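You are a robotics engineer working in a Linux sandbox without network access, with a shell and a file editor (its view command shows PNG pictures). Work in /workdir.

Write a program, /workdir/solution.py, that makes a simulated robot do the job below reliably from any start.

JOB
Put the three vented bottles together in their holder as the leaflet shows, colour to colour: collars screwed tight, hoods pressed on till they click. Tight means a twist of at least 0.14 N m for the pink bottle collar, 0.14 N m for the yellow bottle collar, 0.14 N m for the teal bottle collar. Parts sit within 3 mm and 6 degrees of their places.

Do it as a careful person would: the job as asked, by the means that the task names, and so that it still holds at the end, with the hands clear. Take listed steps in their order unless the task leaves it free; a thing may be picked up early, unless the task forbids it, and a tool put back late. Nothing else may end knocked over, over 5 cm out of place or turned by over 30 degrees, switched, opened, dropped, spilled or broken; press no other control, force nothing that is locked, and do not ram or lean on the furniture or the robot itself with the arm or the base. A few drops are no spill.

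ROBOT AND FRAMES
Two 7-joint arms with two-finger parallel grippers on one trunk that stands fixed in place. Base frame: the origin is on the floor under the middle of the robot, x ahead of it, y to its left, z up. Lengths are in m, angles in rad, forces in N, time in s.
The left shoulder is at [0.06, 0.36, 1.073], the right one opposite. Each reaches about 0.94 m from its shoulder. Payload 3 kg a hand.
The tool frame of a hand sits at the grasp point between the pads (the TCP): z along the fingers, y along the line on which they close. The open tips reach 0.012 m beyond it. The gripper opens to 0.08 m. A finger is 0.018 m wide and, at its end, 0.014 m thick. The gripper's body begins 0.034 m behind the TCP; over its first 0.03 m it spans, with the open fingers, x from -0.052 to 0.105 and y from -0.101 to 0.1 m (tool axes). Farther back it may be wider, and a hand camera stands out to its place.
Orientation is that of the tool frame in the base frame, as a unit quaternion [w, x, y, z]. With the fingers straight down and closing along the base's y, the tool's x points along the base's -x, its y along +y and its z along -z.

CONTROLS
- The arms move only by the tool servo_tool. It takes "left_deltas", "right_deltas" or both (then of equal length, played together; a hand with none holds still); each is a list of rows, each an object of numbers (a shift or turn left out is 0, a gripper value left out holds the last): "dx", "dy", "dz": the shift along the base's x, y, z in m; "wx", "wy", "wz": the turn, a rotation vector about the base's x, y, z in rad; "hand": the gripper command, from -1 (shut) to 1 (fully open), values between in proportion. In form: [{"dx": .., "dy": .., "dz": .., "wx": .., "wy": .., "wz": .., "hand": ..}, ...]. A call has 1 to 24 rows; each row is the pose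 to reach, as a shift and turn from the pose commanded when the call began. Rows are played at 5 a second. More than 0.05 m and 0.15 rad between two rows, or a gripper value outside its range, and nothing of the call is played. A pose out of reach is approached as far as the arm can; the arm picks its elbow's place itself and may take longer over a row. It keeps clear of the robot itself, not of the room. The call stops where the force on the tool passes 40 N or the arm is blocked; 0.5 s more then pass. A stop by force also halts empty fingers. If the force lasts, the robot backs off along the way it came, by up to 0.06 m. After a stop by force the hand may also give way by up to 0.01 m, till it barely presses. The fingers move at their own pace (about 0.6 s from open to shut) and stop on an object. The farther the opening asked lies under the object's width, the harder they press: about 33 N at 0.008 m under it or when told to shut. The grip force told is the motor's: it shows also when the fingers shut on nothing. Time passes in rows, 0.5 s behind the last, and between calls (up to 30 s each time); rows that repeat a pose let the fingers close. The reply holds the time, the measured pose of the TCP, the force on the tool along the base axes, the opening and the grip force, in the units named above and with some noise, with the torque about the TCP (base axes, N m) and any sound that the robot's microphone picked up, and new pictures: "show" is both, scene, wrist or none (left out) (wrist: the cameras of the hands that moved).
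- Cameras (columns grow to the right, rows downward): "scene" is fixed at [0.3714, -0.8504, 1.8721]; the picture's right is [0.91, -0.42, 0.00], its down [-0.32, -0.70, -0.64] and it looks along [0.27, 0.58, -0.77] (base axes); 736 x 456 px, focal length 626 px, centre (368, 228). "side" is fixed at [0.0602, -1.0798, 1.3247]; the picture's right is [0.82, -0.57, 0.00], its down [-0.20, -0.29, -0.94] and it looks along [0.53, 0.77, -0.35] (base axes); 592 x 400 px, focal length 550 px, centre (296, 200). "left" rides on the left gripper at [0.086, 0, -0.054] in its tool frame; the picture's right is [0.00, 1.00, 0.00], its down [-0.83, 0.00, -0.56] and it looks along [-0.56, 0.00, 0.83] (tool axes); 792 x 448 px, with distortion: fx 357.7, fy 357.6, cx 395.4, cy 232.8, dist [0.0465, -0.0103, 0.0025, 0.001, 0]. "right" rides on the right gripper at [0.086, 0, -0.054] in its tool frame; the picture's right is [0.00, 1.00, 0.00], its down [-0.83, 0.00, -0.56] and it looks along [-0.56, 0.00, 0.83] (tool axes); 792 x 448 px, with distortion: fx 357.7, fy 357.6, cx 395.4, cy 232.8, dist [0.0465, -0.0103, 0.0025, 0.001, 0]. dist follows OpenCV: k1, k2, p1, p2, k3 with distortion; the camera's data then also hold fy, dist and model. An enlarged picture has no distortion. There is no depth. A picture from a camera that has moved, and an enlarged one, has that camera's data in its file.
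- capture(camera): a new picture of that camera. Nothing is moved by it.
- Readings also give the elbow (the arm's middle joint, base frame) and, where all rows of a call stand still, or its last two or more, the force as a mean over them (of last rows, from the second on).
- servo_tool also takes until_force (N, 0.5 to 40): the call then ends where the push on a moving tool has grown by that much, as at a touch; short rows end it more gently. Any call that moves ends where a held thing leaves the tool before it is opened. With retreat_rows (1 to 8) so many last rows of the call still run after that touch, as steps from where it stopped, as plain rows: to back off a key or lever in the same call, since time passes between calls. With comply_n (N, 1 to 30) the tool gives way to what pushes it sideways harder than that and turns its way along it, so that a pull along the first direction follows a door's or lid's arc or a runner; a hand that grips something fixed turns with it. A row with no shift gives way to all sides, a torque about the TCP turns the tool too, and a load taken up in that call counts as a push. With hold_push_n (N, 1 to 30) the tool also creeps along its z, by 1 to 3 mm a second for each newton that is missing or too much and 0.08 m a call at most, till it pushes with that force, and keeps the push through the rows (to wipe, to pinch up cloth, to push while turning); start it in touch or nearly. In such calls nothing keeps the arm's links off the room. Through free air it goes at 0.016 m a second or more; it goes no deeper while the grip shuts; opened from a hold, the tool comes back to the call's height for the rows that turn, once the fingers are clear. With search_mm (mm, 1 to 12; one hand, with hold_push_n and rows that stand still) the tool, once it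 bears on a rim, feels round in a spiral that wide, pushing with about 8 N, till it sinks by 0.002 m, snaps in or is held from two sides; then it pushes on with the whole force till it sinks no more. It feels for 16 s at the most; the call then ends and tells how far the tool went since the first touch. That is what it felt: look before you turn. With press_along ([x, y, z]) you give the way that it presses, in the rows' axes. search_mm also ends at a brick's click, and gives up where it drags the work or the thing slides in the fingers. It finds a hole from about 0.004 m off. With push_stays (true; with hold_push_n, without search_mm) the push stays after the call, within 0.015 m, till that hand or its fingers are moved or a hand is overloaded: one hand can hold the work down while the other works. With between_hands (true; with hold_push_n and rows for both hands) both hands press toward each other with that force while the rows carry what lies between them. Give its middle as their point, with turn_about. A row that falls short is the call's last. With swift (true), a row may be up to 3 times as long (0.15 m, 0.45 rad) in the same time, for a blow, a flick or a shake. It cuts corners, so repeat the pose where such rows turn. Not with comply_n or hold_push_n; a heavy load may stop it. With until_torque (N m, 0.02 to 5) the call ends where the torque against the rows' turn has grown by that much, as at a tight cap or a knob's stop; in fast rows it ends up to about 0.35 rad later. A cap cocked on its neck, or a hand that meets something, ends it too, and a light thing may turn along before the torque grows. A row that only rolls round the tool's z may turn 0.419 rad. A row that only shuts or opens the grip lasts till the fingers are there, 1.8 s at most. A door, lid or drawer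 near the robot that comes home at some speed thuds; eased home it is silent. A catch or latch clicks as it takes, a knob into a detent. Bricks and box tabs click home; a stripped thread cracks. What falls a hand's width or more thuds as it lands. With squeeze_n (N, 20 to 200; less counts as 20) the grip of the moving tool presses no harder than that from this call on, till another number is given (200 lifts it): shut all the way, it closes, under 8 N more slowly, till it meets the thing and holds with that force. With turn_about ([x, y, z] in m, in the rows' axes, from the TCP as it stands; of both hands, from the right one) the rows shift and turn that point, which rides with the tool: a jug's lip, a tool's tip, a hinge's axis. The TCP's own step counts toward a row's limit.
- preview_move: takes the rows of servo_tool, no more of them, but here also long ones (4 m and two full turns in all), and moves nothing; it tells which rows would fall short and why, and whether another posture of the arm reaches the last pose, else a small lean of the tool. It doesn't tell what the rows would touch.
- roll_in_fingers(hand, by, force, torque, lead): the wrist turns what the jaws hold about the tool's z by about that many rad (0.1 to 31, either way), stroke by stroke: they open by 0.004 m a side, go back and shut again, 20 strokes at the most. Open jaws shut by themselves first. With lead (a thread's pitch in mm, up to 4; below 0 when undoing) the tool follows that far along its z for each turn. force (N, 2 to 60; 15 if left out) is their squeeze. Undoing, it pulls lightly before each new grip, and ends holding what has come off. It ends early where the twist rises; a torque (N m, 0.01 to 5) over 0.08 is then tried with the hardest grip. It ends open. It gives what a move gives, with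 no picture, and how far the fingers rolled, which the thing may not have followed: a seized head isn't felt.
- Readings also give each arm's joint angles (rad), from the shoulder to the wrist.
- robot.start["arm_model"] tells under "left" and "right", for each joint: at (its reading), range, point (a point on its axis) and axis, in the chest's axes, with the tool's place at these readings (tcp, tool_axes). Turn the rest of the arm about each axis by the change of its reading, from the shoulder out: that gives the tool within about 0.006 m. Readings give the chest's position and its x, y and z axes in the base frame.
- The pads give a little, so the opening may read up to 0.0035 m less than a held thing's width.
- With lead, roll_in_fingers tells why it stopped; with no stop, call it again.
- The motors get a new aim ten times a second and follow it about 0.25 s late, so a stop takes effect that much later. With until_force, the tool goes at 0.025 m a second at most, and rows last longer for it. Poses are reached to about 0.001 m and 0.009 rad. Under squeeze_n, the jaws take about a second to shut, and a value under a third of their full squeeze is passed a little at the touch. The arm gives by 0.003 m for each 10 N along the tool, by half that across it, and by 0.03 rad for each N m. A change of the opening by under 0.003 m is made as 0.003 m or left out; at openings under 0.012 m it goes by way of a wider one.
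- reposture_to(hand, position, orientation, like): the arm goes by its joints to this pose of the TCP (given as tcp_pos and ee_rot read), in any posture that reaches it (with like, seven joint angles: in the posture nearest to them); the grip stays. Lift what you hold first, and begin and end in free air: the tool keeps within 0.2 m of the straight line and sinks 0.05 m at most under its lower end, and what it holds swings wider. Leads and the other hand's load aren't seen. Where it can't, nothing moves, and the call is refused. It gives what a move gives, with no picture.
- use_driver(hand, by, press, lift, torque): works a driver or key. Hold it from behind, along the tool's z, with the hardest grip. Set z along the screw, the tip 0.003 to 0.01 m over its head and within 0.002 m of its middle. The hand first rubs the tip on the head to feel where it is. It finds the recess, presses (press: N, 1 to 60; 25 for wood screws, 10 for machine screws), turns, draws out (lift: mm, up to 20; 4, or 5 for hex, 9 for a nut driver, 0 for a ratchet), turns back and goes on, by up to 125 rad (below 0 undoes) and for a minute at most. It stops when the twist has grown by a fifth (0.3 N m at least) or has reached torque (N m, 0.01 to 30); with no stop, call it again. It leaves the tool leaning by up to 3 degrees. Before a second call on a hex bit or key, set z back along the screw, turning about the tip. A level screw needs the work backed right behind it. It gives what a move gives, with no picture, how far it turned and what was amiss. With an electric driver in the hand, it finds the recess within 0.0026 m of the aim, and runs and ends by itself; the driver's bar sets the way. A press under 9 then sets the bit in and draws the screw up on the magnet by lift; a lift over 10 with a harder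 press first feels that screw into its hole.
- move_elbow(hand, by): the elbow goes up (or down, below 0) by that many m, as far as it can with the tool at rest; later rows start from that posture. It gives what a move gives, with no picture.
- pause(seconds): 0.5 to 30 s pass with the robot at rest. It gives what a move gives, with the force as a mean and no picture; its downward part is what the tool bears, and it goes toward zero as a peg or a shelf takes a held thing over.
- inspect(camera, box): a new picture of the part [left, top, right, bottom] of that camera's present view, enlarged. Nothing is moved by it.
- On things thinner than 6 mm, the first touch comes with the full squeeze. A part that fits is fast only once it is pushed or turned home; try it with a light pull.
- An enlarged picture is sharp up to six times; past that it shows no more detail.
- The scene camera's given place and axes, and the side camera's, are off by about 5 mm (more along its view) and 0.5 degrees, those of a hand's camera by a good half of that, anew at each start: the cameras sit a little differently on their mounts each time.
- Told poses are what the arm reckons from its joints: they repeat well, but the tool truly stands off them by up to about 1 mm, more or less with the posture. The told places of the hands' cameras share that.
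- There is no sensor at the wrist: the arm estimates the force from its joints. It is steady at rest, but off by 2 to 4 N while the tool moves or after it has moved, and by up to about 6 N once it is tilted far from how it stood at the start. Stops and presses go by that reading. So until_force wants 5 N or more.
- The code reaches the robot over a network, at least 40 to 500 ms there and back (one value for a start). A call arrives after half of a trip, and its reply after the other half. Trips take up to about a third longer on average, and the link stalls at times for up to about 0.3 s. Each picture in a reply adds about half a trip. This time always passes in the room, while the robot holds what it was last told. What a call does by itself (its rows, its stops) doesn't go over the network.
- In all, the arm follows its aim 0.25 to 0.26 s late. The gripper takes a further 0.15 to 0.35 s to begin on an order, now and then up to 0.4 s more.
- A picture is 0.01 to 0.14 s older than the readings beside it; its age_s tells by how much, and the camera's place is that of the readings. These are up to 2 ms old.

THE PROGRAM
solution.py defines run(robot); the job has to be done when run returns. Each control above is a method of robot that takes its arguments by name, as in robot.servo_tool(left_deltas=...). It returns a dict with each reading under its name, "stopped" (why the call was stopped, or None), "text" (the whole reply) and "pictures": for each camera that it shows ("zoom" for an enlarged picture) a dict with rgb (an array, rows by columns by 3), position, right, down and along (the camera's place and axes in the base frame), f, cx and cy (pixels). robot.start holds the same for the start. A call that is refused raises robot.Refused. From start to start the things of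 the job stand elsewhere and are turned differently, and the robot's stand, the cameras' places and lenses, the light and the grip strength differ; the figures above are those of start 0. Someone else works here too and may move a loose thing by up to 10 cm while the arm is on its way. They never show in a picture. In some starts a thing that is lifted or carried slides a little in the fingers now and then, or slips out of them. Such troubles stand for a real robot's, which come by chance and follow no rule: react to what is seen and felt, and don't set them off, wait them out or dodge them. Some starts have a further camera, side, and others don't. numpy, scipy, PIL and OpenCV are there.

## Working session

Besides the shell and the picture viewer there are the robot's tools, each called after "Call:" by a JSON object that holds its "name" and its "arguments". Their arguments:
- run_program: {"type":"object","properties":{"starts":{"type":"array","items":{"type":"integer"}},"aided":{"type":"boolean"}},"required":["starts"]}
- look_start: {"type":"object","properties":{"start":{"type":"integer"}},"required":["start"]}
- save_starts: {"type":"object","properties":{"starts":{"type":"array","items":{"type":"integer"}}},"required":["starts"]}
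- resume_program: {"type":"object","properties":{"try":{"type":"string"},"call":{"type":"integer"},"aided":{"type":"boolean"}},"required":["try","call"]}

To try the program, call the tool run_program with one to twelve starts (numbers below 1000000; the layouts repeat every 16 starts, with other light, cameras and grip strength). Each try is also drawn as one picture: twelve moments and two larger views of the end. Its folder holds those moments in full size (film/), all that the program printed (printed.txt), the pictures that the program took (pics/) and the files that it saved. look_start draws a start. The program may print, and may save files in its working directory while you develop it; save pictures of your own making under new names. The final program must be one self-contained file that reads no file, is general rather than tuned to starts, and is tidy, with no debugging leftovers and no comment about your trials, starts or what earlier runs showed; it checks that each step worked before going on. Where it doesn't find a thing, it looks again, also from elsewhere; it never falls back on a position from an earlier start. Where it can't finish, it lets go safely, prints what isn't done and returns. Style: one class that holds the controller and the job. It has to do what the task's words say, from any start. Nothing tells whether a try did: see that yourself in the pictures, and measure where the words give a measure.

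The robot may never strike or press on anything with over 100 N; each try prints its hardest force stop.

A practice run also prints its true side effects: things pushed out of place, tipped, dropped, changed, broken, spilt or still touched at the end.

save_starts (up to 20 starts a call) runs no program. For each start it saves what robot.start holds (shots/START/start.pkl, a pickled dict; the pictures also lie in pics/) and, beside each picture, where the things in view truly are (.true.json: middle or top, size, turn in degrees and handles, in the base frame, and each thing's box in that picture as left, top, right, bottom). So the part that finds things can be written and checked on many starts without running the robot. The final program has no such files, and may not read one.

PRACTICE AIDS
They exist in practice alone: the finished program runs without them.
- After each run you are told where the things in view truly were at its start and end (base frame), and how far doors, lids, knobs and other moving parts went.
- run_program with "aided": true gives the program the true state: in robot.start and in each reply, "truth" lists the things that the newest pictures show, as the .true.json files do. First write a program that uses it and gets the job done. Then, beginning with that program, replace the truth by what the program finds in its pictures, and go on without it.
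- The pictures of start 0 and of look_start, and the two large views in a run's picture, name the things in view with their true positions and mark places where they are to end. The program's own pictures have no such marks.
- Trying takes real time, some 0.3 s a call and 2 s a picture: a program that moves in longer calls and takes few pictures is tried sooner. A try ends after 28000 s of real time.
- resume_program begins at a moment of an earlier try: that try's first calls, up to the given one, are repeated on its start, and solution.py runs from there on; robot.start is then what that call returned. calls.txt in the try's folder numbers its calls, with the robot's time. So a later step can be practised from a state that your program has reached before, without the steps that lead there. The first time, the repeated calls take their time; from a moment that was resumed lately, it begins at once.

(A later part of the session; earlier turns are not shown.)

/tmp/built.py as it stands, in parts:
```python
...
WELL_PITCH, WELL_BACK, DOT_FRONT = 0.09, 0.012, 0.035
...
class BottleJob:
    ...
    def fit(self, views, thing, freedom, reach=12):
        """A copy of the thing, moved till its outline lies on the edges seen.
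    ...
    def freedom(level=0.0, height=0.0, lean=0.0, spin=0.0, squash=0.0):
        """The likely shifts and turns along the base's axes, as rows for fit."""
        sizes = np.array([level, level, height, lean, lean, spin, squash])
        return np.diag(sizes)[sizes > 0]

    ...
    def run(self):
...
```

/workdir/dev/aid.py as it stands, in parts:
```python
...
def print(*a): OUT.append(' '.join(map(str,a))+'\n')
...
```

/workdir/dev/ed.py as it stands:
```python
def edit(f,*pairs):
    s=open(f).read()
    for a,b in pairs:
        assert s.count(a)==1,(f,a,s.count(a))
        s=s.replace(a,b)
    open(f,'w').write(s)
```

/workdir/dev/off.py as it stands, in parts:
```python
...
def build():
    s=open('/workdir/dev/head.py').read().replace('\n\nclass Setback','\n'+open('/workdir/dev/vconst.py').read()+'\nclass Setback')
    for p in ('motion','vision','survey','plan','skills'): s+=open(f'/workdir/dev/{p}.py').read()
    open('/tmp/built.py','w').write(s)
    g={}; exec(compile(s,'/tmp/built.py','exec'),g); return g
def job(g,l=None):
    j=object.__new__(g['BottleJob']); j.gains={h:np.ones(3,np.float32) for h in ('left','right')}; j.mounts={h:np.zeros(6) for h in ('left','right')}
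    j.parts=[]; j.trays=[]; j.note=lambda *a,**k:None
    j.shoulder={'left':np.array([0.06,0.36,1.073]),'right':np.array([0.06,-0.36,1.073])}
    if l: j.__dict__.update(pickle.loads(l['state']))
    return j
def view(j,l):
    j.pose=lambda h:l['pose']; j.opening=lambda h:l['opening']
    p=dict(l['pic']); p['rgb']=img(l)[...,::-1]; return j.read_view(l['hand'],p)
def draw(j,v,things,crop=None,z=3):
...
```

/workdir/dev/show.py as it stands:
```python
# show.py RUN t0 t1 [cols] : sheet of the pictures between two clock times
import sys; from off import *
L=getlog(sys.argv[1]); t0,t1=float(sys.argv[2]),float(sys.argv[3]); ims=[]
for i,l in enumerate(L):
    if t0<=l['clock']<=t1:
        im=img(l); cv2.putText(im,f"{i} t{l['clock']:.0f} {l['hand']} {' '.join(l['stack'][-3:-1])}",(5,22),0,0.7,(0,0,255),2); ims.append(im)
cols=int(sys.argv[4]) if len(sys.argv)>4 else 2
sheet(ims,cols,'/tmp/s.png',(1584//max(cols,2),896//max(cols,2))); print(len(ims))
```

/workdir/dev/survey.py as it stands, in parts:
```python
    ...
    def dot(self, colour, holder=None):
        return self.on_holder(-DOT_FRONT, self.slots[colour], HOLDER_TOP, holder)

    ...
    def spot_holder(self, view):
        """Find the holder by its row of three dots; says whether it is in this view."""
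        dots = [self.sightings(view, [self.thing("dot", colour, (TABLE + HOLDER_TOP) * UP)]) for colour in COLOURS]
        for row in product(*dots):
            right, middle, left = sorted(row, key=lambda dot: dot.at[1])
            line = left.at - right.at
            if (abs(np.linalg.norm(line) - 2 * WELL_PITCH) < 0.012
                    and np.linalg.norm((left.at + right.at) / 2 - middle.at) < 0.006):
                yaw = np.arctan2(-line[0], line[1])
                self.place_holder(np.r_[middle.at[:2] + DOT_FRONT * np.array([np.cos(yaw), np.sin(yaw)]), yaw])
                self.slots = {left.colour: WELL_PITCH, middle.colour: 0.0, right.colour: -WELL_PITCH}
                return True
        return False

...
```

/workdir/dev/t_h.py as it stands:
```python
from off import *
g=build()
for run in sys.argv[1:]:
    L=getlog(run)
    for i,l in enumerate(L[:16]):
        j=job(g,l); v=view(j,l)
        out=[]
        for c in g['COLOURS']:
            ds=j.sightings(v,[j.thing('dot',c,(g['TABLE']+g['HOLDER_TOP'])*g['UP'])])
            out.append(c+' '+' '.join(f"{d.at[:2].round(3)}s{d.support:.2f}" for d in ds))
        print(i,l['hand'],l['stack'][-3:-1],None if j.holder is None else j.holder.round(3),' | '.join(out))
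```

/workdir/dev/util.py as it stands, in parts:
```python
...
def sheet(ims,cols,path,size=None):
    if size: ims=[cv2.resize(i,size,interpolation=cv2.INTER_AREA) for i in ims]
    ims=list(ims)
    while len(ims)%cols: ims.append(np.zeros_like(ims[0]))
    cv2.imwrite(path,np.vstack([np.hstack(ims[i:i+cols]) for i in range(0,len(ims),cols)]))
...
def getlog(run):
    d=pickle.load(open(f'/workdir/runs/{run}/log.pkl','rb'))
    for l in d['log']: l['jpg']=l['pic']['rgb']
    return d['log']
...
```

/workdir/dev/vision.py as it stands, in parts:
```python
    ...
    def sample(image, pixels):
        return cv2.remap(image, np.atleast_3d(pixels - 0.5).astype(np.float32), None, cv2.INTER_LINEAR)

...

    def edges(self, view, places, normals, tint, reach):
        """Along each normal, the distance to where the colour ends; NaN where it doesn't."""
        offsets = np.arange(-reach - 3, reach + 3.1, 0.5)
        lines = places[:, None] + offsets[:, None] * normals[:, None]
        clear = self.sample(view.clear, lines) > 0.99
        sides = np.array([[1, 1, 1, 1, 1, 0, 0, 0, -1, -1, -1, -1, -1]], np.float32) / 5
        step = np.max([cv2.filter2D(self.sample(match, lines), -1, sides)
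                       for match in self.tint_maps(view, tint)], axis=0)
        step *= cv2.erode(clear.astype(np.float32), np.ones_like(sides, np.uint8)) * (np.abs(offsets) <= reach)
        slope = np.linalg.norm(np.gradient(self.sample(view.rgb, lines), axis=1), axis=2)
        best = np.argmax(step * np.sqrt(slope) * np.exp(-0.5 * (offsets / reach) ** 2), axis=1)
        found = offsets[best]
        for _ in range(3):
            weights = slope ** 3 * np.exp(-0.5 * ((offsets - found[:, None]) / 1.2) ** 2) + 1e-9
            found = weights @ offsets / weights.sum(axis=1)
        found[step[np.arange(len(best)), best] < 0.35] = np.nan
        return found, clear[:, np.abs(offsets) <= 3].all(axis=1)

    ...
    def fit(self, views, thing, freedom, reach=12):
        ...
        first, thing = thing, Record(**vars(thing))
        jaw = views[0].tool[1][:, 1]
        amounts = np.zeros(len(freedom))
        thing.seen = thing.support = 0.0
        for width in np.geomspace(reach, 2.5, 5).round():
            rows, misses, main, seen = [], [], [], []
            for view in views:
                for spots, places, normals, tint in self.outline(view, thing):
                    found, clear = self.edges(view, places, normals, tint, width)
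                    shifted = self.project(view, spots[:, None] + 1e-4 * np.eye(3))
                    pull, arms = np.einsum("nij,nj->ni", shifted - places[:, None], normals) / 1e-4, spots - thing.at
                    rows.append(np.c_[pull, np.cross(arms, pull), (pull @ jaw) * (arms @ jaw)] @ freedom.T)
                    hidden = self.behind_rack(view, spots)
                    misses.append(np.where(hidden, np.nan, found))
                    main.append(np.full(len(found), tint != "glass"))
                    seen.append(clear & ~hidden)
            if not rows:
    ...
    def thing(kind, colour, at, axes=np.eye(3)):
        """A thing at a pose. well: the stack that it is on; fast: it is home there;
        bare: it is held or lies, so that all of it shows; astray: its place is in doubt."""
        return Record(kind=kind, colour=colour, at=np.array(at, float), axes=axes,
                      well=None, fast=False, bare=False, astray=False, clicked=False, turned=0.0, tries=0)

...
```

View /tmp/s.png

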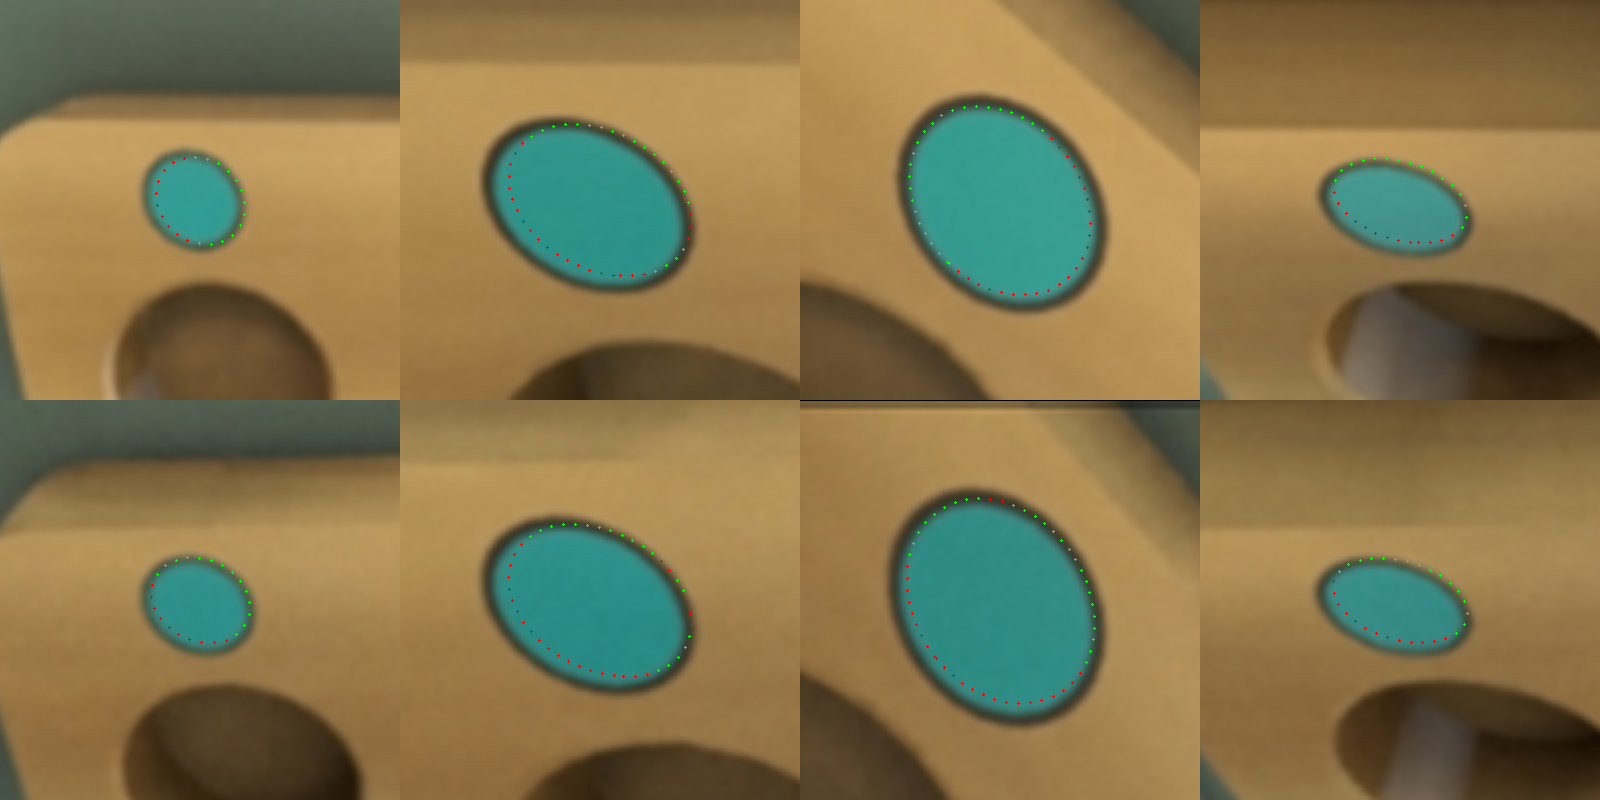

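```bash
cd /workdir/dev; python3 - <<'E'
from ed import edit
edit('vision.py',
('''    def edges(self, view, places, normals, tint, reach):
        """Along each normal, the distance to where the colour ends; NaN where it doesn't."""
''','''    def edges(self, view, places, normals, tint, reach, ringed=False):
        """Along each normal, the distance to where the colour ends; NaN where it doesn't.

        A ringed patch ends where it turns dark, not at the far side of its ring."""
'''),
('''        slope = np.linalg.norm(np.gradient(self.sample(view.rgb, lines), axis=1), axis=2)
''','''        slope = np.gradient(self.sample(view.rgb, lines), axis=1)
        slope = np.linalg.norm(np.minimum(slope, 0) if ringed else slope, axis=2)
'''),
('self.edges(view, places, normals, tint, width)','self.edges(view, places, normals, tint, width, thing.kind == "dot")'))
edit('survey.py',
('''        for row in product(*dots):
            right''','''        for row in sorted(product(*dots), key=lambda row: -sum(dot.support for dot in row)):
            right'''),
('''            if (abs(np.linalg.norm(line) - 2 * WELL_PITCH) < 0.012
''','''            if (min(dot.support for dot in row) > 0.8 and abs(np.linalg.norm(line) - 2 * WELL_PITCH) < 0.012
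'''))
E
python3 t_h.py 020_start23 020_start24 | cut -c1-260 | sed -n '1,2p;9,14p;17,23p'; cat ../runs/020_start22/out.txt | cut -c1-230 | head -70
```

```text
0 left ['survey', 'find_holder'] None pink [0.995 0.048]s0.77 [ 0.876 -0.097]s0.60 [0.607 0.131]s1.00 | yellow [0.996 0.083]s0.69 [0.607 0.04 ]s1.00 | teal [ 0.607 -0.051]s1.00
1 left ['survey', 'calibrate'] [0.936 0.099 0.159] pink [0.955 0.019]s0.58 | yellow [0.956 0.058]s0.63 | teal 
8 left ['survey', 'calibrate'] [ 0.642  0.04  -0.004] pink [0.608 0.132]s1.00 | yellow [0.608 0.041]s1.00 | teal [ 0.608 -0.05 ]s1.00
9 left ['survey', 'calibrate'] [ 0.642  0.04  -0.004] pink [0.607 0.133]s1.00 | yellow [0.607 0.042]s1.00 | teal [ 0.607 -0.05 ]s1.00
10 left ['survey', 'calibrate'] [ 0.642  0.04  -0.004] pink  | yellow [0.606 0.04 ]s1.00 | teal [ 0.606 -0.052]s1.00
11 left ['survey', 'calibrate'] [ 0.642  0.04  -0.004] pink [0.607 0.135]s1.00 | yellow [0.607 0.043]s1.00 | teal [ 0.607 -0.048]s1.00
12 left ['survey', 'calibrate'] [ 0.642  0.04  -0.004] pink [0.607 0.132]s1.00 | yellow [0.607 0.042]s1.00 | teal [ 0.607 -0.049]s1.00
13 left ['survey', 'calibrate'] [ 0.642  0.04  -0.004] pink [0.608 0.133]s1.00 | yellow [0.609 0.042]s1.00 | teal [ 0.609 -0.05 ]s1.00
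0 left ['survey', 'find_holder'] None pink [0.714 0.234]s1.00 | yellow [1.002 0.011]s0.77 [0.716 0.142]s1.00 | teal [0.718 0.051]s1.00
1 left ['survey', 'calibrate'] [0.751 0.143 0.023] pink [0.712 0.233]s1.00 | yellow [0.714 0.141]s1.00 [0.7   0.441]s0.60 | teal [0.716 0.049]s1.00
2 left ['survey', 'calibrate'] [0.751 0.143 0.023] pink [0.711 0.233]s1.00 | yellow [0.713 0.141]s1.00 | teal [0.715 0.049]s1.00
3 left ['survey', 'calibrate'] [0.751 0.143 0.023] pink  | yellow [0.711 0.141]s1.00 | teal [0.714 0.048]s1.00
4 left ['survey', 'calibrate'] [0.751 0.143 0.023] pink [0.712 0.235]s1.00 | yellow [0.714 0.142]s1.00 | teal [0.716 0.05 ]s1.00
5 left ['survey', 'calibrate'] [0.751 0.143 0.023] pink [0.712 0.232]s1.00 | yellow [0.714 0.14 ]s1.00 | teal [0.717 0.049]s1.00
6 left ['survey', 'calibrate'] [0.751 0.143 0.023] pink [0.713 0.233]s1.00 | yellow [0.715 0.141]s1.00 | teal [0.717 0.048]s1.00
[69] survey holder [ 0.6764  0.0074 -0.0099] n=15 mounts ['(-0.7 -1.3 0.3 -2.9 2.4 0.4)', '(-2.6 1.6 1.7 1.0 -3.2 0.2)'] trays [ 0.645 -0.292] -0.001 s0.67 [0.645 0.293] 0.001 s0.50 rack (0.0 0.1 -0.5) 
   h(-0.5 1.2 0.1) h(-0.4 1.1 -0.1) h(-0.3 1.1 -0.4) v(-0.5 -0.1 -0.1) v(-0.3 -0.2 -0.2) t(-0.6 0.2 -0.2) v(-0.6 0.3 0.0) c(-0.2 0.6 -0.6) t(-0.2 0.4 -0.2) t(0.1 0.1 -0.3) c(-0.7 0.4 -0.1) c(-0.9 0.3 -0.3) b(0.1 1.2 0.1) b(0.2 1.3
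[69] plan pink bottle [0.646 0.248 0.744] lean0.00 c0.0 left -> pink pick 0.01 0.00 put 0.00 0.00
[79] pick d(-0.2 0.2 0.0) lean0.001 det1.01 s0.90/1.00 err(-0.1 0.8 -0.0) tt0 F[0.2, 0.3, 0.7] z0.8296 o0.0393 g25.5 
[82] !! left [0.652, 0.2262, 0.9347] 0.0205 [] stopped in row 4 (left hand): the held thing left the tool; the commanded pose is now the measured o
[82] SETBACK why=stopped in row 4 (left hand): the held thing left the tool; the commanded pose is now the 
[89] guess d(-0.1 -0.0 0.1) lean0.000 det1.00 s0.72/1.00 err(0.8 0.7 0.0) tt0 ok=True at=[0.6439 0.2478 0.7439]
[89] plan pink bottle [0.644 0.248 0.744] lean0.00 c0.0 left -> pink pick 0.01 0.00 put 0.01 0.00
[98] pick d(-0.1 -0.2 -0.0) lean0.000 det1.00 s0.91/1.00 err(0.6 1.0 0.0) tt0 F[-0.4, -0.2, 1.5] z0.83 o0.039 g27.9 
[102] held d(0.8 0.5 -0.1) lean0.013 det1.00 s0.89/1.00 err(0.4 0.6 0.1) tt1
[105] lower short=0.0233 F[0.8, 0.3, 0.4] z0.8572 o0.039 g27.6 TOUCH
[108] seated d(-0.9 -0.5 0.1) lean0.003 det1.00 s0.57/1.00 err(0.3 0.9 0.1) tt0
[108] plan teal bottle [0.561 0.248 0.744] lean0.00 c0.0 left -> teal pick -0.02 0.00 put -0.01 0.00
[117] pick d(-0.1 1.0 -0.0) lean0.001 det1.00 s0.91/1.00 err(-0.2 1.1 0.0) tt0 F[0.1, 0.0, 1.1] z0.8301 o0.0393 g28.3 
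[122] held d(1.6 -0.6 0.5) lean0.010 det1.00 s0.87/1.00 err(0.3 0.4 -0.3) tt0
[125] lower short=0.024 F[0.4, 0.7, 0.2] z0.8586 o0.0393 g28.0 TOUCH
[128] seated d(-0.7 -0.1 -0.0) lean0.002 det1.00 s0.46/1.00 err(0.4 1.2 -0.0) tt0
[128] plan yellow bottle [0.731 0.248 0.744] lean0.00 c0.0 left -> yellow pick 0.04 0.00 put -0.01 0.00
[139] pick d(-0.0 0.2 0.0) lean0.001 det1.01 s0.87/1.00 err(-0.3 1.1 -0.0) tt0 F[-0.9, -0.7, 0.3] z0.8293 o0.0393 g25.4 
[142] !! left [0.7233, 0.2024, 0.9359] 0.0262 [] stopped in row 5 (left hand): the held thing left the tool; the commanded pose is now the measured o
[142] SETBACK why=stopped in row 5 (left hand): the held thing left the tool; the commanded pose is now the 
[148] guess d(0.6 -1.1 0.9) lean1.552 det1.00 s0.90/1.00 err(-11.2 29.7 -0.8) tt90 ok=True at=[0.6723 0.3827 0.7676]
[148] plan yellow bottle [0.673 0.382 0.768] lean1.55 c1000.0
[153] guess d(-0.4 0.4 1.0) lean1.560 det1.00 s0.93/1.00 err(-10.9 29.8 -1.2) tt90 ok=True at=[0.6732 0.3811 0.7674]
[153] plan yellow bottle [0.673 0.382 0.768] lean1.56 c1000.0
[157] guess d(-1.4 0.7 1.4) lean1.558 det1.00 s0.88/1.00 err(-0.0 1.5 -0.5) tt90 ok=True at=[0.7176 0.2729 0.7676]
[157] plan yellow bottle [0.716 0.274 0.769] lean1.56 c1000.0
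[161] guess d(-0.6 0.1 1.4) lean1.552 det1.00 s0.92/1.00 err(-0.0 1.8 -0.2) tt90 ok=True at=[0.7172 0.274  0.7675]
[161] plan None vent [ 0.73  -0.218  0.797] lean0.00 c0.3 right -> pink pick 0.01 0.00 put 0.03 0.00
[175] pick d(0.3 -0.6 0.0) lean0.000 det0.98 s0.74/0.60 err(-1.2 0.8 0.0) tt0 F[-0.4, 0.5, 1.0] z0.8141 o0.017 g23.3 
[180] held d(-1.5 0.2 0.4) lean0.024 det0.98 s0.98/0.67 err(-0.1 0.1 -1.9) tt1
[185] lower short=-0.0014 F[1.7, 1.0, 1.1] z0.8501 o0.017 g23.8 TOUCH
[188] seated d(-0.3 -0.1 -0.4) lean0.011 det1.00 s1.00/1.00 err(-1.4 0.6 0.6) tt0
[188] plan None vent [ 0.645 -0.218  0.797] lean0.00 c0.3 right -> teal pick 0.04 0.00 put 0.02 0.00
[198] pick d(0.3 -0.7 0.0) lean0.000 det0.97 s0.73/0.59 err(-1.2 0.6 -1.1) tt0 F[1.7, 1.3, 1.8] z0.8136 o0.017 g23.8 
[202] held d(-0.2 0.4 0.3) lean0.013 det0.97 s0.93/0.68 err(-1.4 0.9 -1.5) tt0
[207] lower short=-0.0016 F[0.1, -0.2, 1.6] z0.8495 o0.017 g24.5 TOUCH
[210] seated d(0.2 -0.4 -0.2) lean0.010 det1.00 s1.00/1.00 err(-0.8 0.7 0.8) tt0
[210] plan None teat [ 0.645 -0.293  0.744] lean0.00 c0.1 right -> pink pick 0.01 0.00 put 0.03 0.00
[220] pick d(0.1 -1.1 -0.0) lean0.001 det0.70 s0.79/0.63 err(-0.8 0.4 -0.0) tt0 F[1.7, -0.7, 1.7] z0.779 o0.0067 g24.9 
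[225] held d(1.1 1.0 0.4) lean0.005 det0.70 s0.80/0.65 err(-0.9 0.1 0.3) tt0
[228] lower short=0.0097 F[1.6, 0.5, -0.2] z0.8811 o0.0092 g35.9 TOUCH
[231] seated d(-1.4 0.3 0.0) lean0.010 det1.00 s0.89/1.00 err(-1.1 0.5 0.0) tt0
[231] plan None teat [ 0.731 -0.293  0.744] lean0.00 c0.1 right -> teal pick -0.00 0.00 put 0.02 0.00
[242] pick d(-0.5 -1.0 -0.0) lean0.001 det0.71 s0.95/0.64 err(0.0 0.8 0.0) tt0 F[0.5, 1.4, 0.3] z0.7791 o0.007 g27.9 
[246] held d(1.2 -0.2 0.3) lean0.008 det0.71 s0.89/0.65 err(-1.0 0.5 -0.3) tt0
[250] lower short=0.0104 F[2.1, -0.2, -0.1] z0.8818 o0.0067 g26.5 TOUCH
[252] seated d(0.1 -1.0 -0.1) lean0.012 det1.00 s0.92/1.00 err(-0.8 0.1 -0.1) tt0
[252] plan teal collar [ 0.645 -0.371  0.744] lean0.00 c0.5 right -> teal pick 1.08 0.00 put 0.01 0.00
[264] pick d(0.6 -0.6 0.0) lean0.000 det0.99 s0.74/0.58 err(-0.3 -0.2 -0.2) tt0 F[2.2, 0.5, 0.4] z0.7604 o0.0505 g25.3 
[269] held d(-1.3 -0.2 -0.3) lean0.008 det0.99 s0.76/0.59 err(-1.4 0.9 -0.8) tt0
[274] lower short=0.0007 F[2.5, 0.4, 0.4] z0.8458 o0.0505 g24.8 TOUCH
[276] seated d(0.4 -0.1 -0.4) lean0.007 det1.00 s0.89/1.00 err(-0.5 0.2 -0.6) tt0
[276] strokes right 0.00 1.42..-1.18
[293] stroke turned=2.5988 stops=0 F[-1.1, -1.0, 8.2] z0.842 o0.0498 g42.4 
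[299] SETBACK why=the arm fell short
[302] strokes left 0.00 0.99..-1.61
[326] stroke turned=5.2048 stops=0 F[-1.6, 0.9, 7.4] z0.8427 o0.0503 g42.0 
[332] SETBACK why=the arm fell short
[335] strokes right 0.00 1.02..-1.18
[356] stroke turned=7.4008 stops=0 F[-0.8, -1.6, 8.4] z0.8419 o0.0503 g41.9 
[373] stroke turned=9.5158 stops=0 F[-3.1, -0.3, 16.1] z0.8386 o0.0503 g41.7 
[380] SETBACK why=the arm fell short
[383] strokes left 0.00 0.59..-2.01
[403] stroke turned=9.7872 stops=1 F[-1.2, -0.4, 1.5] z0.8435 o0.0493 g41.3 TORQUE
[407] stroke turned=9.8738 stops=2 F[-1.6, 0.1, 1.3] z0.8435 o0.0493 g41.4 TORQUE
[411] screwed d(-0.1 -0.3 0.7) lean0.006 det1.00 s0.83/1.00 err(-0.4 0.4 0.5) tt0
[411] plan pink collar [ 0.73  -0.371  0.744] lean0.00 c5.5 right -> pink pick -0.72 0.44 put 0.03 0.44
[424] SETBACK why=stopped in row 8 (right hand): the force on the tool changed by as much as was asked; the 
[432] guess d(-0.1 0.0 0.2) lean0.000 det1.00 s0.88/1.00 err(0.3 1.4 -0.2) tt0 ok=True at=[ 0.7294 -0.3736  0.7438]
```

```bash
cd /workdir/dev; python3 show.py 020_start22 142 162 3; sed -n '71,200p' ../runs/020_start22/out.txt | grep -vE "stroke|fell short" | cut -c1-200
```

```text
8
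[432] plan pink collar [ 0.729 -0.374  0.744] lean0.00 c3.2 right -> pink pick 0.88 0.00 put 0.03 0.00
[442] pick d(0.6 -0.6 0.0) lean0.000 det1.00 s0.75/0.54 err(0.5 0.1 -0.2) tt0 F[2.0, 0.5, 0.5] z0.7603 o0.05 g24.8 
[448] held d(-1.5 1.1 2.3) lean0.052 det1.00 s0.60/0.69 err(0.4 0.6 -2.9) tt0
[452] lower short=0.0017 F[2.8, 1.1, 0.7] z0.8492 o0.0498 g23.7 TOUCH
[455] seated d(-0.0 -0.0 0.5) lean0.012 det1.00 s0.90/1.00 err(-0.3 0.8 0.3) tt0
[573] screwed d(-0.2 0.0 0.7) lean0.008 det1.00 s0.88/1.00 err(-0.2 1.4 0.5) tt0
[573] plan teal hood [0.561 0.341 0.744] lean0.00 c0.2 left -> teal pick 0.76 0.00 put -0.01 0.00
[584] pick d(-0.3 0.2 -0.0) lean0.000 det0.98 s0.94/0.34 err(0.3 1.3 -0.0) tt0 F[-0.5, -0.8, -0.5] z0.7622 o0.047 g18.3 
[590] held d(0.1 0.0 1.4) lean0.021 det0.98 s0.98/0.36 err(-0.2 0.3 0.1) tt1
[594] lower short=-0.0012 F[-1.0, 0.6, 1.0] z0.8609 o0.049 g23.1 TOUCH
[596] press push=9 clicked=False F[-2.8, 1.4, 8.2] z0.8607 o0.0488 g41.4 
[597] press push=16 clicked=False F[-5.2, 2.5, 16.0] z0.8605 o0.0488 g41.2 
[599] press push=23 clicked=False F[-7.3, 4.1, 22.3] z0.8602 o0.0488 g41.2 
[601] !! left [0.6898, -0.0843, 0.8591] 0.0488 ['heard: snap'] 
[601] press push=30 clicked=True F[-10.5, 5.9, 29.5] z0.8591 o0.0488 g41.1 
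[604] seated d(-0.1 0.0 -1.2) lean0.020 det1.00 s0.73/1.00 err(-0.2 0.3 0.3) tt0
[604] plan pink hood [0.731 0.341 0.744] lean0.00 c3.7 left -> pink pick -2.63 0.09 put 0.01 0.09
[610] SETBACK why=it is not where it was
[621] guess d(0.1 -0.2 -0.3) lean0.000 det1.00 s0.92/1.00 err(0.6 0.7 0.0) tt0 ok=True at=[0.7406 0.3638 0.7443]
[621] plan pink hood [0.741 0.364 0.744] lean0.00 c2.1 left -> pink pick 0.01 -0.17 put 0.01 -0.17
[634] pick d(0.1 -0.9 0.0) lean0.000 det0.94 s0.49/0.49 err(0.1 2.0 -0.0) tt0 F[-0.5, 0.8, 0.5] z0.763 o0.052 g19.4 
[639] held d(2.5 -0.4 2.1) lean0.011 det0.94 s0.47/0.50 err(-1.5 -0.7 3.1) tt12
[643] lower short=0.0106 F[-0.3, -0.1, -0.8] z0.8737 o0.051 g21.9 TOUCH
[645] held d(-0.4 0.9 2.7) lean0.141 det0.94 s0.49/0.61 err(-0.7 -0.6 -0.4) tt12
[649] lower short=0.0077 F[-1.8, 0.3, -0.7] z0.8739 o0.0505 g20.0 TOUCH
[651] held d(2.0 0.2 -1.2) lean0.118 det0.94 s0.62/0.57 err(-0.3 -0.1 0.3) tt9
[656] lower short=0.0035 F[-1.4, 1.7, 1.1] z0.8686 o0.0505 g19.2 TOUCH
[658] held d(4.1 -0.5 -0.2) lean0.147 det0.94 s0.62/0.57 err(-2.9 -0.1 1.5) tt6
[662] lower short=0.0071 F[-1.2, 1.6, 0.4] z0.8727 o0.05 g17.1 TOUCH
[664] SETBACK why=it does not go down
[670] lower short=0.0048 F[-1.2, 0.8, -0.9] z0.7679 o0.05 g17.2 TOUCH
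[676] guess d(1.1 0.1 -3.4) lean0.000 det1.00 s1.00/1.00 err(0.5 0.9 0.0) tt0 ok=True at=[0.5534 0.0097 0.7434]
[676] plan pink hood [0.554 0.01  0.74 ] lean0.00 c0.0 left -> pink pick -0.02 0.00 put 0.01 0.00
[687] pick d(-0.4 0.8 -0.0) lean0.000 det0.98 s1.00/0.35 err(0.6 1.3 0.0) tt0 F[-0.8, 0.9, 0.1] z0.7579 o0.048 g18.2 
[691] held d(-0.1 -0.3 0.4) lean0.008 det0.98 s0.96/0.35 err(0.1 1.3 -1.0) tt0
[695] lower short=-0.0004 F[-1.2, 2.1, 0.3] z0.8604 o0.0495 g23.2 TOUCH
[697] press push=9 clicked=False F[-2.6, 2.3, 8.4] z0.8601 o0.0495 g41.3 
[699] press push=16 clicked=False F[-3.3, 2.3, 15.3] z0.8599 o0.0495 g41.2 
[700] !! left [0.6906, 0.0962, 0.8588] 0.0495 ['heard: snap'] 
[700] press push=23 clicked=True F[-5.5, 2.9, 23.3] z0.8588 o0.0495 g40.7 
[704] seated d(-0.2 -0.0 -0.9) lean0.037 det1.00 s0.98/1.00 err(-0.6 1.0 0.6) tt0
cpu 21.086161375
```

View /tmp/s.png

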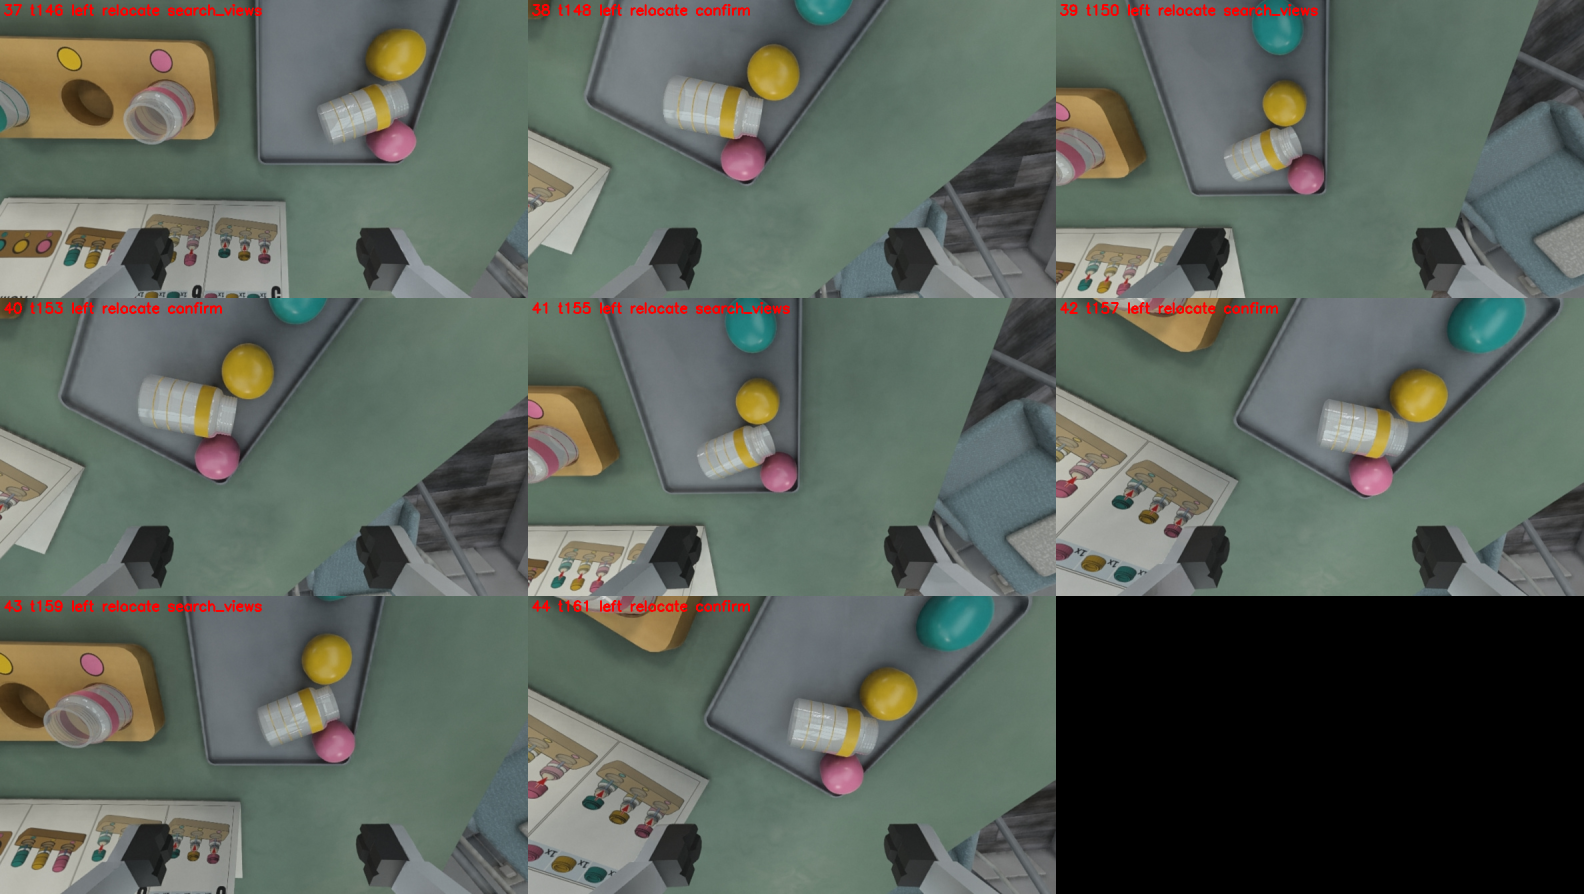

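```bash
cd /workdir/dev; grep -nE "SETBACK|guess|draw|pinch|teat|c1000" ../runs/020_start25/out.txt | grep -v "fell short" | cut -c1-220 | head -34; echo; grep -nE -A3 "plan None teat" ../runs/020_start26/out.txt | cut -c1-200 | head -10;  grep -nE "SETBACK|guess|seated|lower" ../runs/020_start26/out.txt | grep -v "fell short" | cut -c1-200 | sed -n '13,34p'
```

```text
33:[213] plan None teat [ 0.526 -0.257  0.744] lean0.00 c0.0 right -> yellow pick 0.02 0.00 put -0.00 0.00
38:[240] plan None teat [ 0.611 -0.257  0.744] lean0.00 c0.0 right -> pink pick -0.02 0.00 put -0.01 0.00
39:[244] SETBACK why=it is not where it was
40:[257] guess d(-0.1 0.1 0.1) lean0.000 det1.00 s0.80/1.00 err(-0.3 1.7 0.0) tt0 ok=True at=[ 0.5638 -0.2004  0.7439]
41:[257] plan None teat [ 0.696 -0.258  0.744] lean0.00 c0.0 right -> pink pick -0.04 0.00 put -0.00 0.00
46:[281] draw cost=2.1754 hand=right point=[ 0.5637 -0.205   0.7705] yaw=-1.5766 tilt=-0.9076 gap=0.042
48:[294] pinch F[-0.5, -2.7, 6.0] z0.7755 o0.0099 g20.4 stopped in row 1 (right hand): the held thing left the tool; the commanded pose is now the measured 
49:[296] pinch F[2.7, -1.7, 6.4] z0.7786 o0.0083 g11.0 TOUCH
50:[299] draw cost=1.3814 hand=right point=[ 0.5677 -0.2101  0.7762] yaw=-1.5766 tilt=-0.9774 gap=0.042
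51:[307] pinch F[-1.0, -2.0, 6.7] z0.7772 o0.0073 g25.1 
52:[310] pinch F[2.1, -0.5, 1.6] z0.7776 o0.0068 g22.0 
53:[312] plan None teat [ 0.568 -0.237  0.744] lean0.00 c0.3 right -> teal pick 1.34 0.00 put -0.01 0.00
54:[326] SETBACK why=stopped in row 4 (right hand): the force on the tool changed by as much as was asked; the 
55:[337] guess d(-0.0 0.1 -0.0) lean0.000 det1.00 s0.85/0.83 err(0.3 0.2 0.0) tt0 ok=True at=[ 0.5673 -0.2349  0.744 ]
56:[337] draw cost=0.2143 hand=right point=[ 0.5674 -0.2364  0.7809] yaw=-1.5363 tilt=-0.2618 gap=0.028
57:[352] pinch F[-0.3, -0.8, 0.7] z0.781 o0.0068 g33.6 
58:[353] pinch F[0.5, -0.3, -0.3] z0.7827 o0.0062 g31.8 
59:[356] plan None teat [ 0.569 -0.251  0.744] lean0.00 c0.3 right -> teal pick -1.29 0.00 put -0.02 0.00
60:[361] SETBACK why=it is not where it was
61:[369] guess d(-0.2 -0.1 0.1) lean0.000 det1.00 s0.87/1.00 err(-0.2 -0.0 0.0) tt0 ok=True at=[ 0.569  -0.25    0.7439]
62:[369] plan None teat [ 0.569 -0.25   0.744] lean0.00 c0.3 right -> teal pick -1.29 0.00 put -0.02 0.00
63:[375] SETBACK why=it is not where it was
64:[384] guess d(-0.1 0.0 0.1) lean0.000 det1.00 s0.90/1.00 err(-0.2 -0.0 0.0) tt0 ok=True at=[ 0.5689 -0.2501  0.7439]
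65:[384] plan None teat [ 0.569 -0.25   0.744] lean0.00 c0.3 right -> teal pick -1.29 0.00 put -0.02 0.00
66:[390] SETBACK why=it is not where it was
67:[399] guess d(-0.2 0.1 -0.1) lean0.000 det1.00 s0.96/1.00 err(0.2 0.2 0.0) tt0 ok=True at=[ 0.5694 -0.25    0.7441]
68:[399] plan None teat [ 0.569 -0.25   0.744] lean0.00 c0.3 right -> teal pick -1.29 0.00 put -0.02 0.00
69:[405] SETBACK why=it is not where it was
71:[412] SETBACK why=it is not where it was
72:[420] guess d(-0.4 0.4 0.2) lean0.000 det1.00 s0.94/1.00 err(1.0 -0.2 -0.2) tt0 ok=True at=[ 0.5263 -0.3546  0.7438]
74:[423] SETBACK why=it is not where it was
75:[432] guess d(-0.4 0.4 0.3) lean0.000 det1.00 s0.90/1.00 err(0.7 -0.3 -0.2) tt0 ok=True at=[ 0.6951 -0.3467  0.7437]

33:[206] plan None teat [ 0.751 -0.328  0.744] lean0.00 c0.1 right -> teal pick 0.05 0.00 put 0.02 0.00
34-[216] pick d(-0.0 0.1 -0.0) lean0.001 det0.70 s0.70/0.64 err(-1.4 0.7 0.0) tt0 F[-0.2, -1.3, -0.1] z0.7782 o0.0075 g14.6 
35-[220] held d(0.6 0.1 0.7) lean0.006 det0.70 s0.67/0.64 err(-2.1 0.5 -0.5) tt0
36-[223] lower short=0.0098 F[-1.0, -0.1, 0.2] z0.8807 o0.0068 g22.2 TOUCH
--
38:[226] plan None teat [ 0.837 -0.328  0.744] lean0.00 c0.5 right -> yellow pick 0.14 0.09 put 0.23 0.09
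39-[236] pick d(0.4 -0.1 -0.0) lean0.001 det0.67 s0.63/0.67 err(-1.2 0.1 -0.0) tt1 F[-0.2, -0.9, -0.7] z0.7802 o0.0064 g31.8 
40-[240] held d(-2.5 0.3 4.7) lean0.034 det0.67 s0.52/0.70 err(1.8 0.5 -3.9) tt0
41-[244] lower short=0.0064 F[-0.5, -1.1, 0.2] z0.8832 o0.0064 g31.3 TOUCH
--
36:[223] lower short=0.0098 F[-1.0, -0.1, 0.2] z0.8807 o0.0068 g22.2 TOUCH
37:[226] seated d(0.2 -0.9 0.1) lean0.010 det1.00 s0.97/1.00 err(-1.9 0.0 0.1) tt0
41:[244] lower short=0.0064 F[-0.5, -1.1, 0.2] z0.8832 o0.0064 g31.3 TOUCH
42:[246] seated d(-3.3 0.6 -0.1) lean0.004 det1.00 s0.43/1.00 err(7.7 1.0 -5.1) tt25
43:[246] SETBACK why=it did not stay as it was put
44:[248] seated d(-3.0 0.2 -0.4) lean0.012 det1.00 s0.35/1.00 err(7.0 0.8 -5.4) tt25
45:[250] seated d(-3.0 -0.8 -0.2) lean0.011 det1.00 s0.46/1.00 err(7.2 -0.0 -5.2) tt25
50:[285] lower short=0.0207 F[-3.5, 1.6, 4.6] z0.7757 o0.0101 g17.3 TOUCH
51:[298] guess d(1.3 0.2 -3.7) lean0.000 det1.00 s0.99/1.00 err(0.4 0.9 0.0) tt0 ok=True at=[ 0.6661 -0.0103  0.7437]
55:[319] lower short=0.0087 F[-1.9, -1.0, 0.5] z0.8815 o0.0095 g19.5 TOUCH
56:[322] seated d(0.1 0.5 0.4) lean0.005 det1.00 s0.78/1.00 err(0.5 0.2 0.4) tt0
60:[343] lower short=0.0063 F[-1.1, -2.3, -0.5] z0.8834 o0.0066 g20.8 TOUCH
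61:[345] seated d(-0.0 -0.0 0.0) lean0.000 det1.00 s0.01/1.00 err(-0.5 -89.9 0.0) tt0
62:[345] SETBACK why=it did not stay as it was put
63:[347] seated d(0.0 0.0 0.0) lean0.000 det1.00 s0.00/1.00 err(-0.5 -89.8 0.0) tt0
64:[349] seated d(-0.0 0.6 -0.1) lean0.001 det1.00 s0.04/1.00 err(-0.3 -89.3 -0.1) tt0
65:[359] guess d(-0.1 0.6 0.6) lean2.044 det1.00 s0.97/1.00 err(-1.3 -0.1 2.8) tt118 ok=True at=[ 0.686  -0.0272  0.7609]
67:[364] guess d(0.6 0.4 -0.3) lean2.054 det1.00 s0.96/1.00 err(-1.3 -0.3 1.7) tt118 ok=True at=[ 0.6855 -0.0272  0.7609]
69:[368] guess d(0.4 0.6 0.1) lean2.055 det1.00 s0.97/1.00 err(-1.5 0.3 2.1) tt118 ok=True at=[ 0.6855 -0.0268  0.7609]
71:[373] guess d(-0.0 -0.2 -0.5) lean2.045 det1.00 s0.96/1.00 err(-1.7 -0.4 1.6) tt118 ok=True at=[ 0.6856 -0.0268  0.7609]
75:[393] lower short=-0.0002 F[0.6, 0.1, 0.0] z0.8456 o0.0504 g26.3 TOUCH
76:[395] seated d(0.3 0.1 -0.2) lean0.007 det1.00 s0.91/1.00 err(-1.2 -0.1 -0.4) tt0
```

```bash
cd /workdir/dev; cat > t_d.py <<'E'
from off import *
g=build()
ims=[]
def show(run,t0,t1,fn):
    for l in getlog(run):
        if t0<=l['clock']<=t1:
            j=job(g,l); v=view(j,l); th=fn(j,v,l)
            im=draw(j,v,th,crop=300,z=2); cv2.putText(im,f"{run[-2:]} t{l['clock']:.0f} {l['stack'][-3:-1]}",(5,22),0,0.6,(0,0,255),2); ims.append(im)
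def loose(j,v,l):
    p=[p for p in j.parts if p.kind=='teat' and not p.well][0]
    f=j.fit([v],p,j.freedom(0.005)); print(l['clock'],f.support,f.seen,f.at); return [f]
show('020_start25',358,362,loose)
def seat(j,v,l): return [j.thing('teat',None,j.seat('teat','yellow'))]
show('020_start26',239,247,seat); show('020_start26',336,346,seat)
sheet(ims,3,'/tmp/s.png',(500,500))
E
python3 t_d.py; sed -n 57,60p ../runs/020_start26/out.txt
```

```text
359.1 0.9148936170212766 0.5529411764705883 [ 0.5685931  -0.25049231  0.744     ]
360.8 0.9722222222222222 0.34615384615384615 [ 0.56843462 -0.25001676  0.744     ]
[322] plan None teat [ 0.666 -0.329  0.744] lean0.00 c0.6 right -> yellow pick 0.55 0.17 put 0.02 0.17
[335] pick d(1.4 0.6 -0.2) lean0.001 det0.72 s0.72/0.70 err(-0.6 -0.3 -0.0) tt0 F[0.2, 0.7, -0.3] z0.7804 o0.0073 g17.1 
[339] held d(-3.8 0.7 5.2) lean0.071 det0.72 s0.74/0.74 err(2.1 0.6 -4.3) tt0
[343] lower short=0.0063 F[-1.1, -2.3, -0.5] z0.8834 o0.0066 g20.8 TOUCH
```

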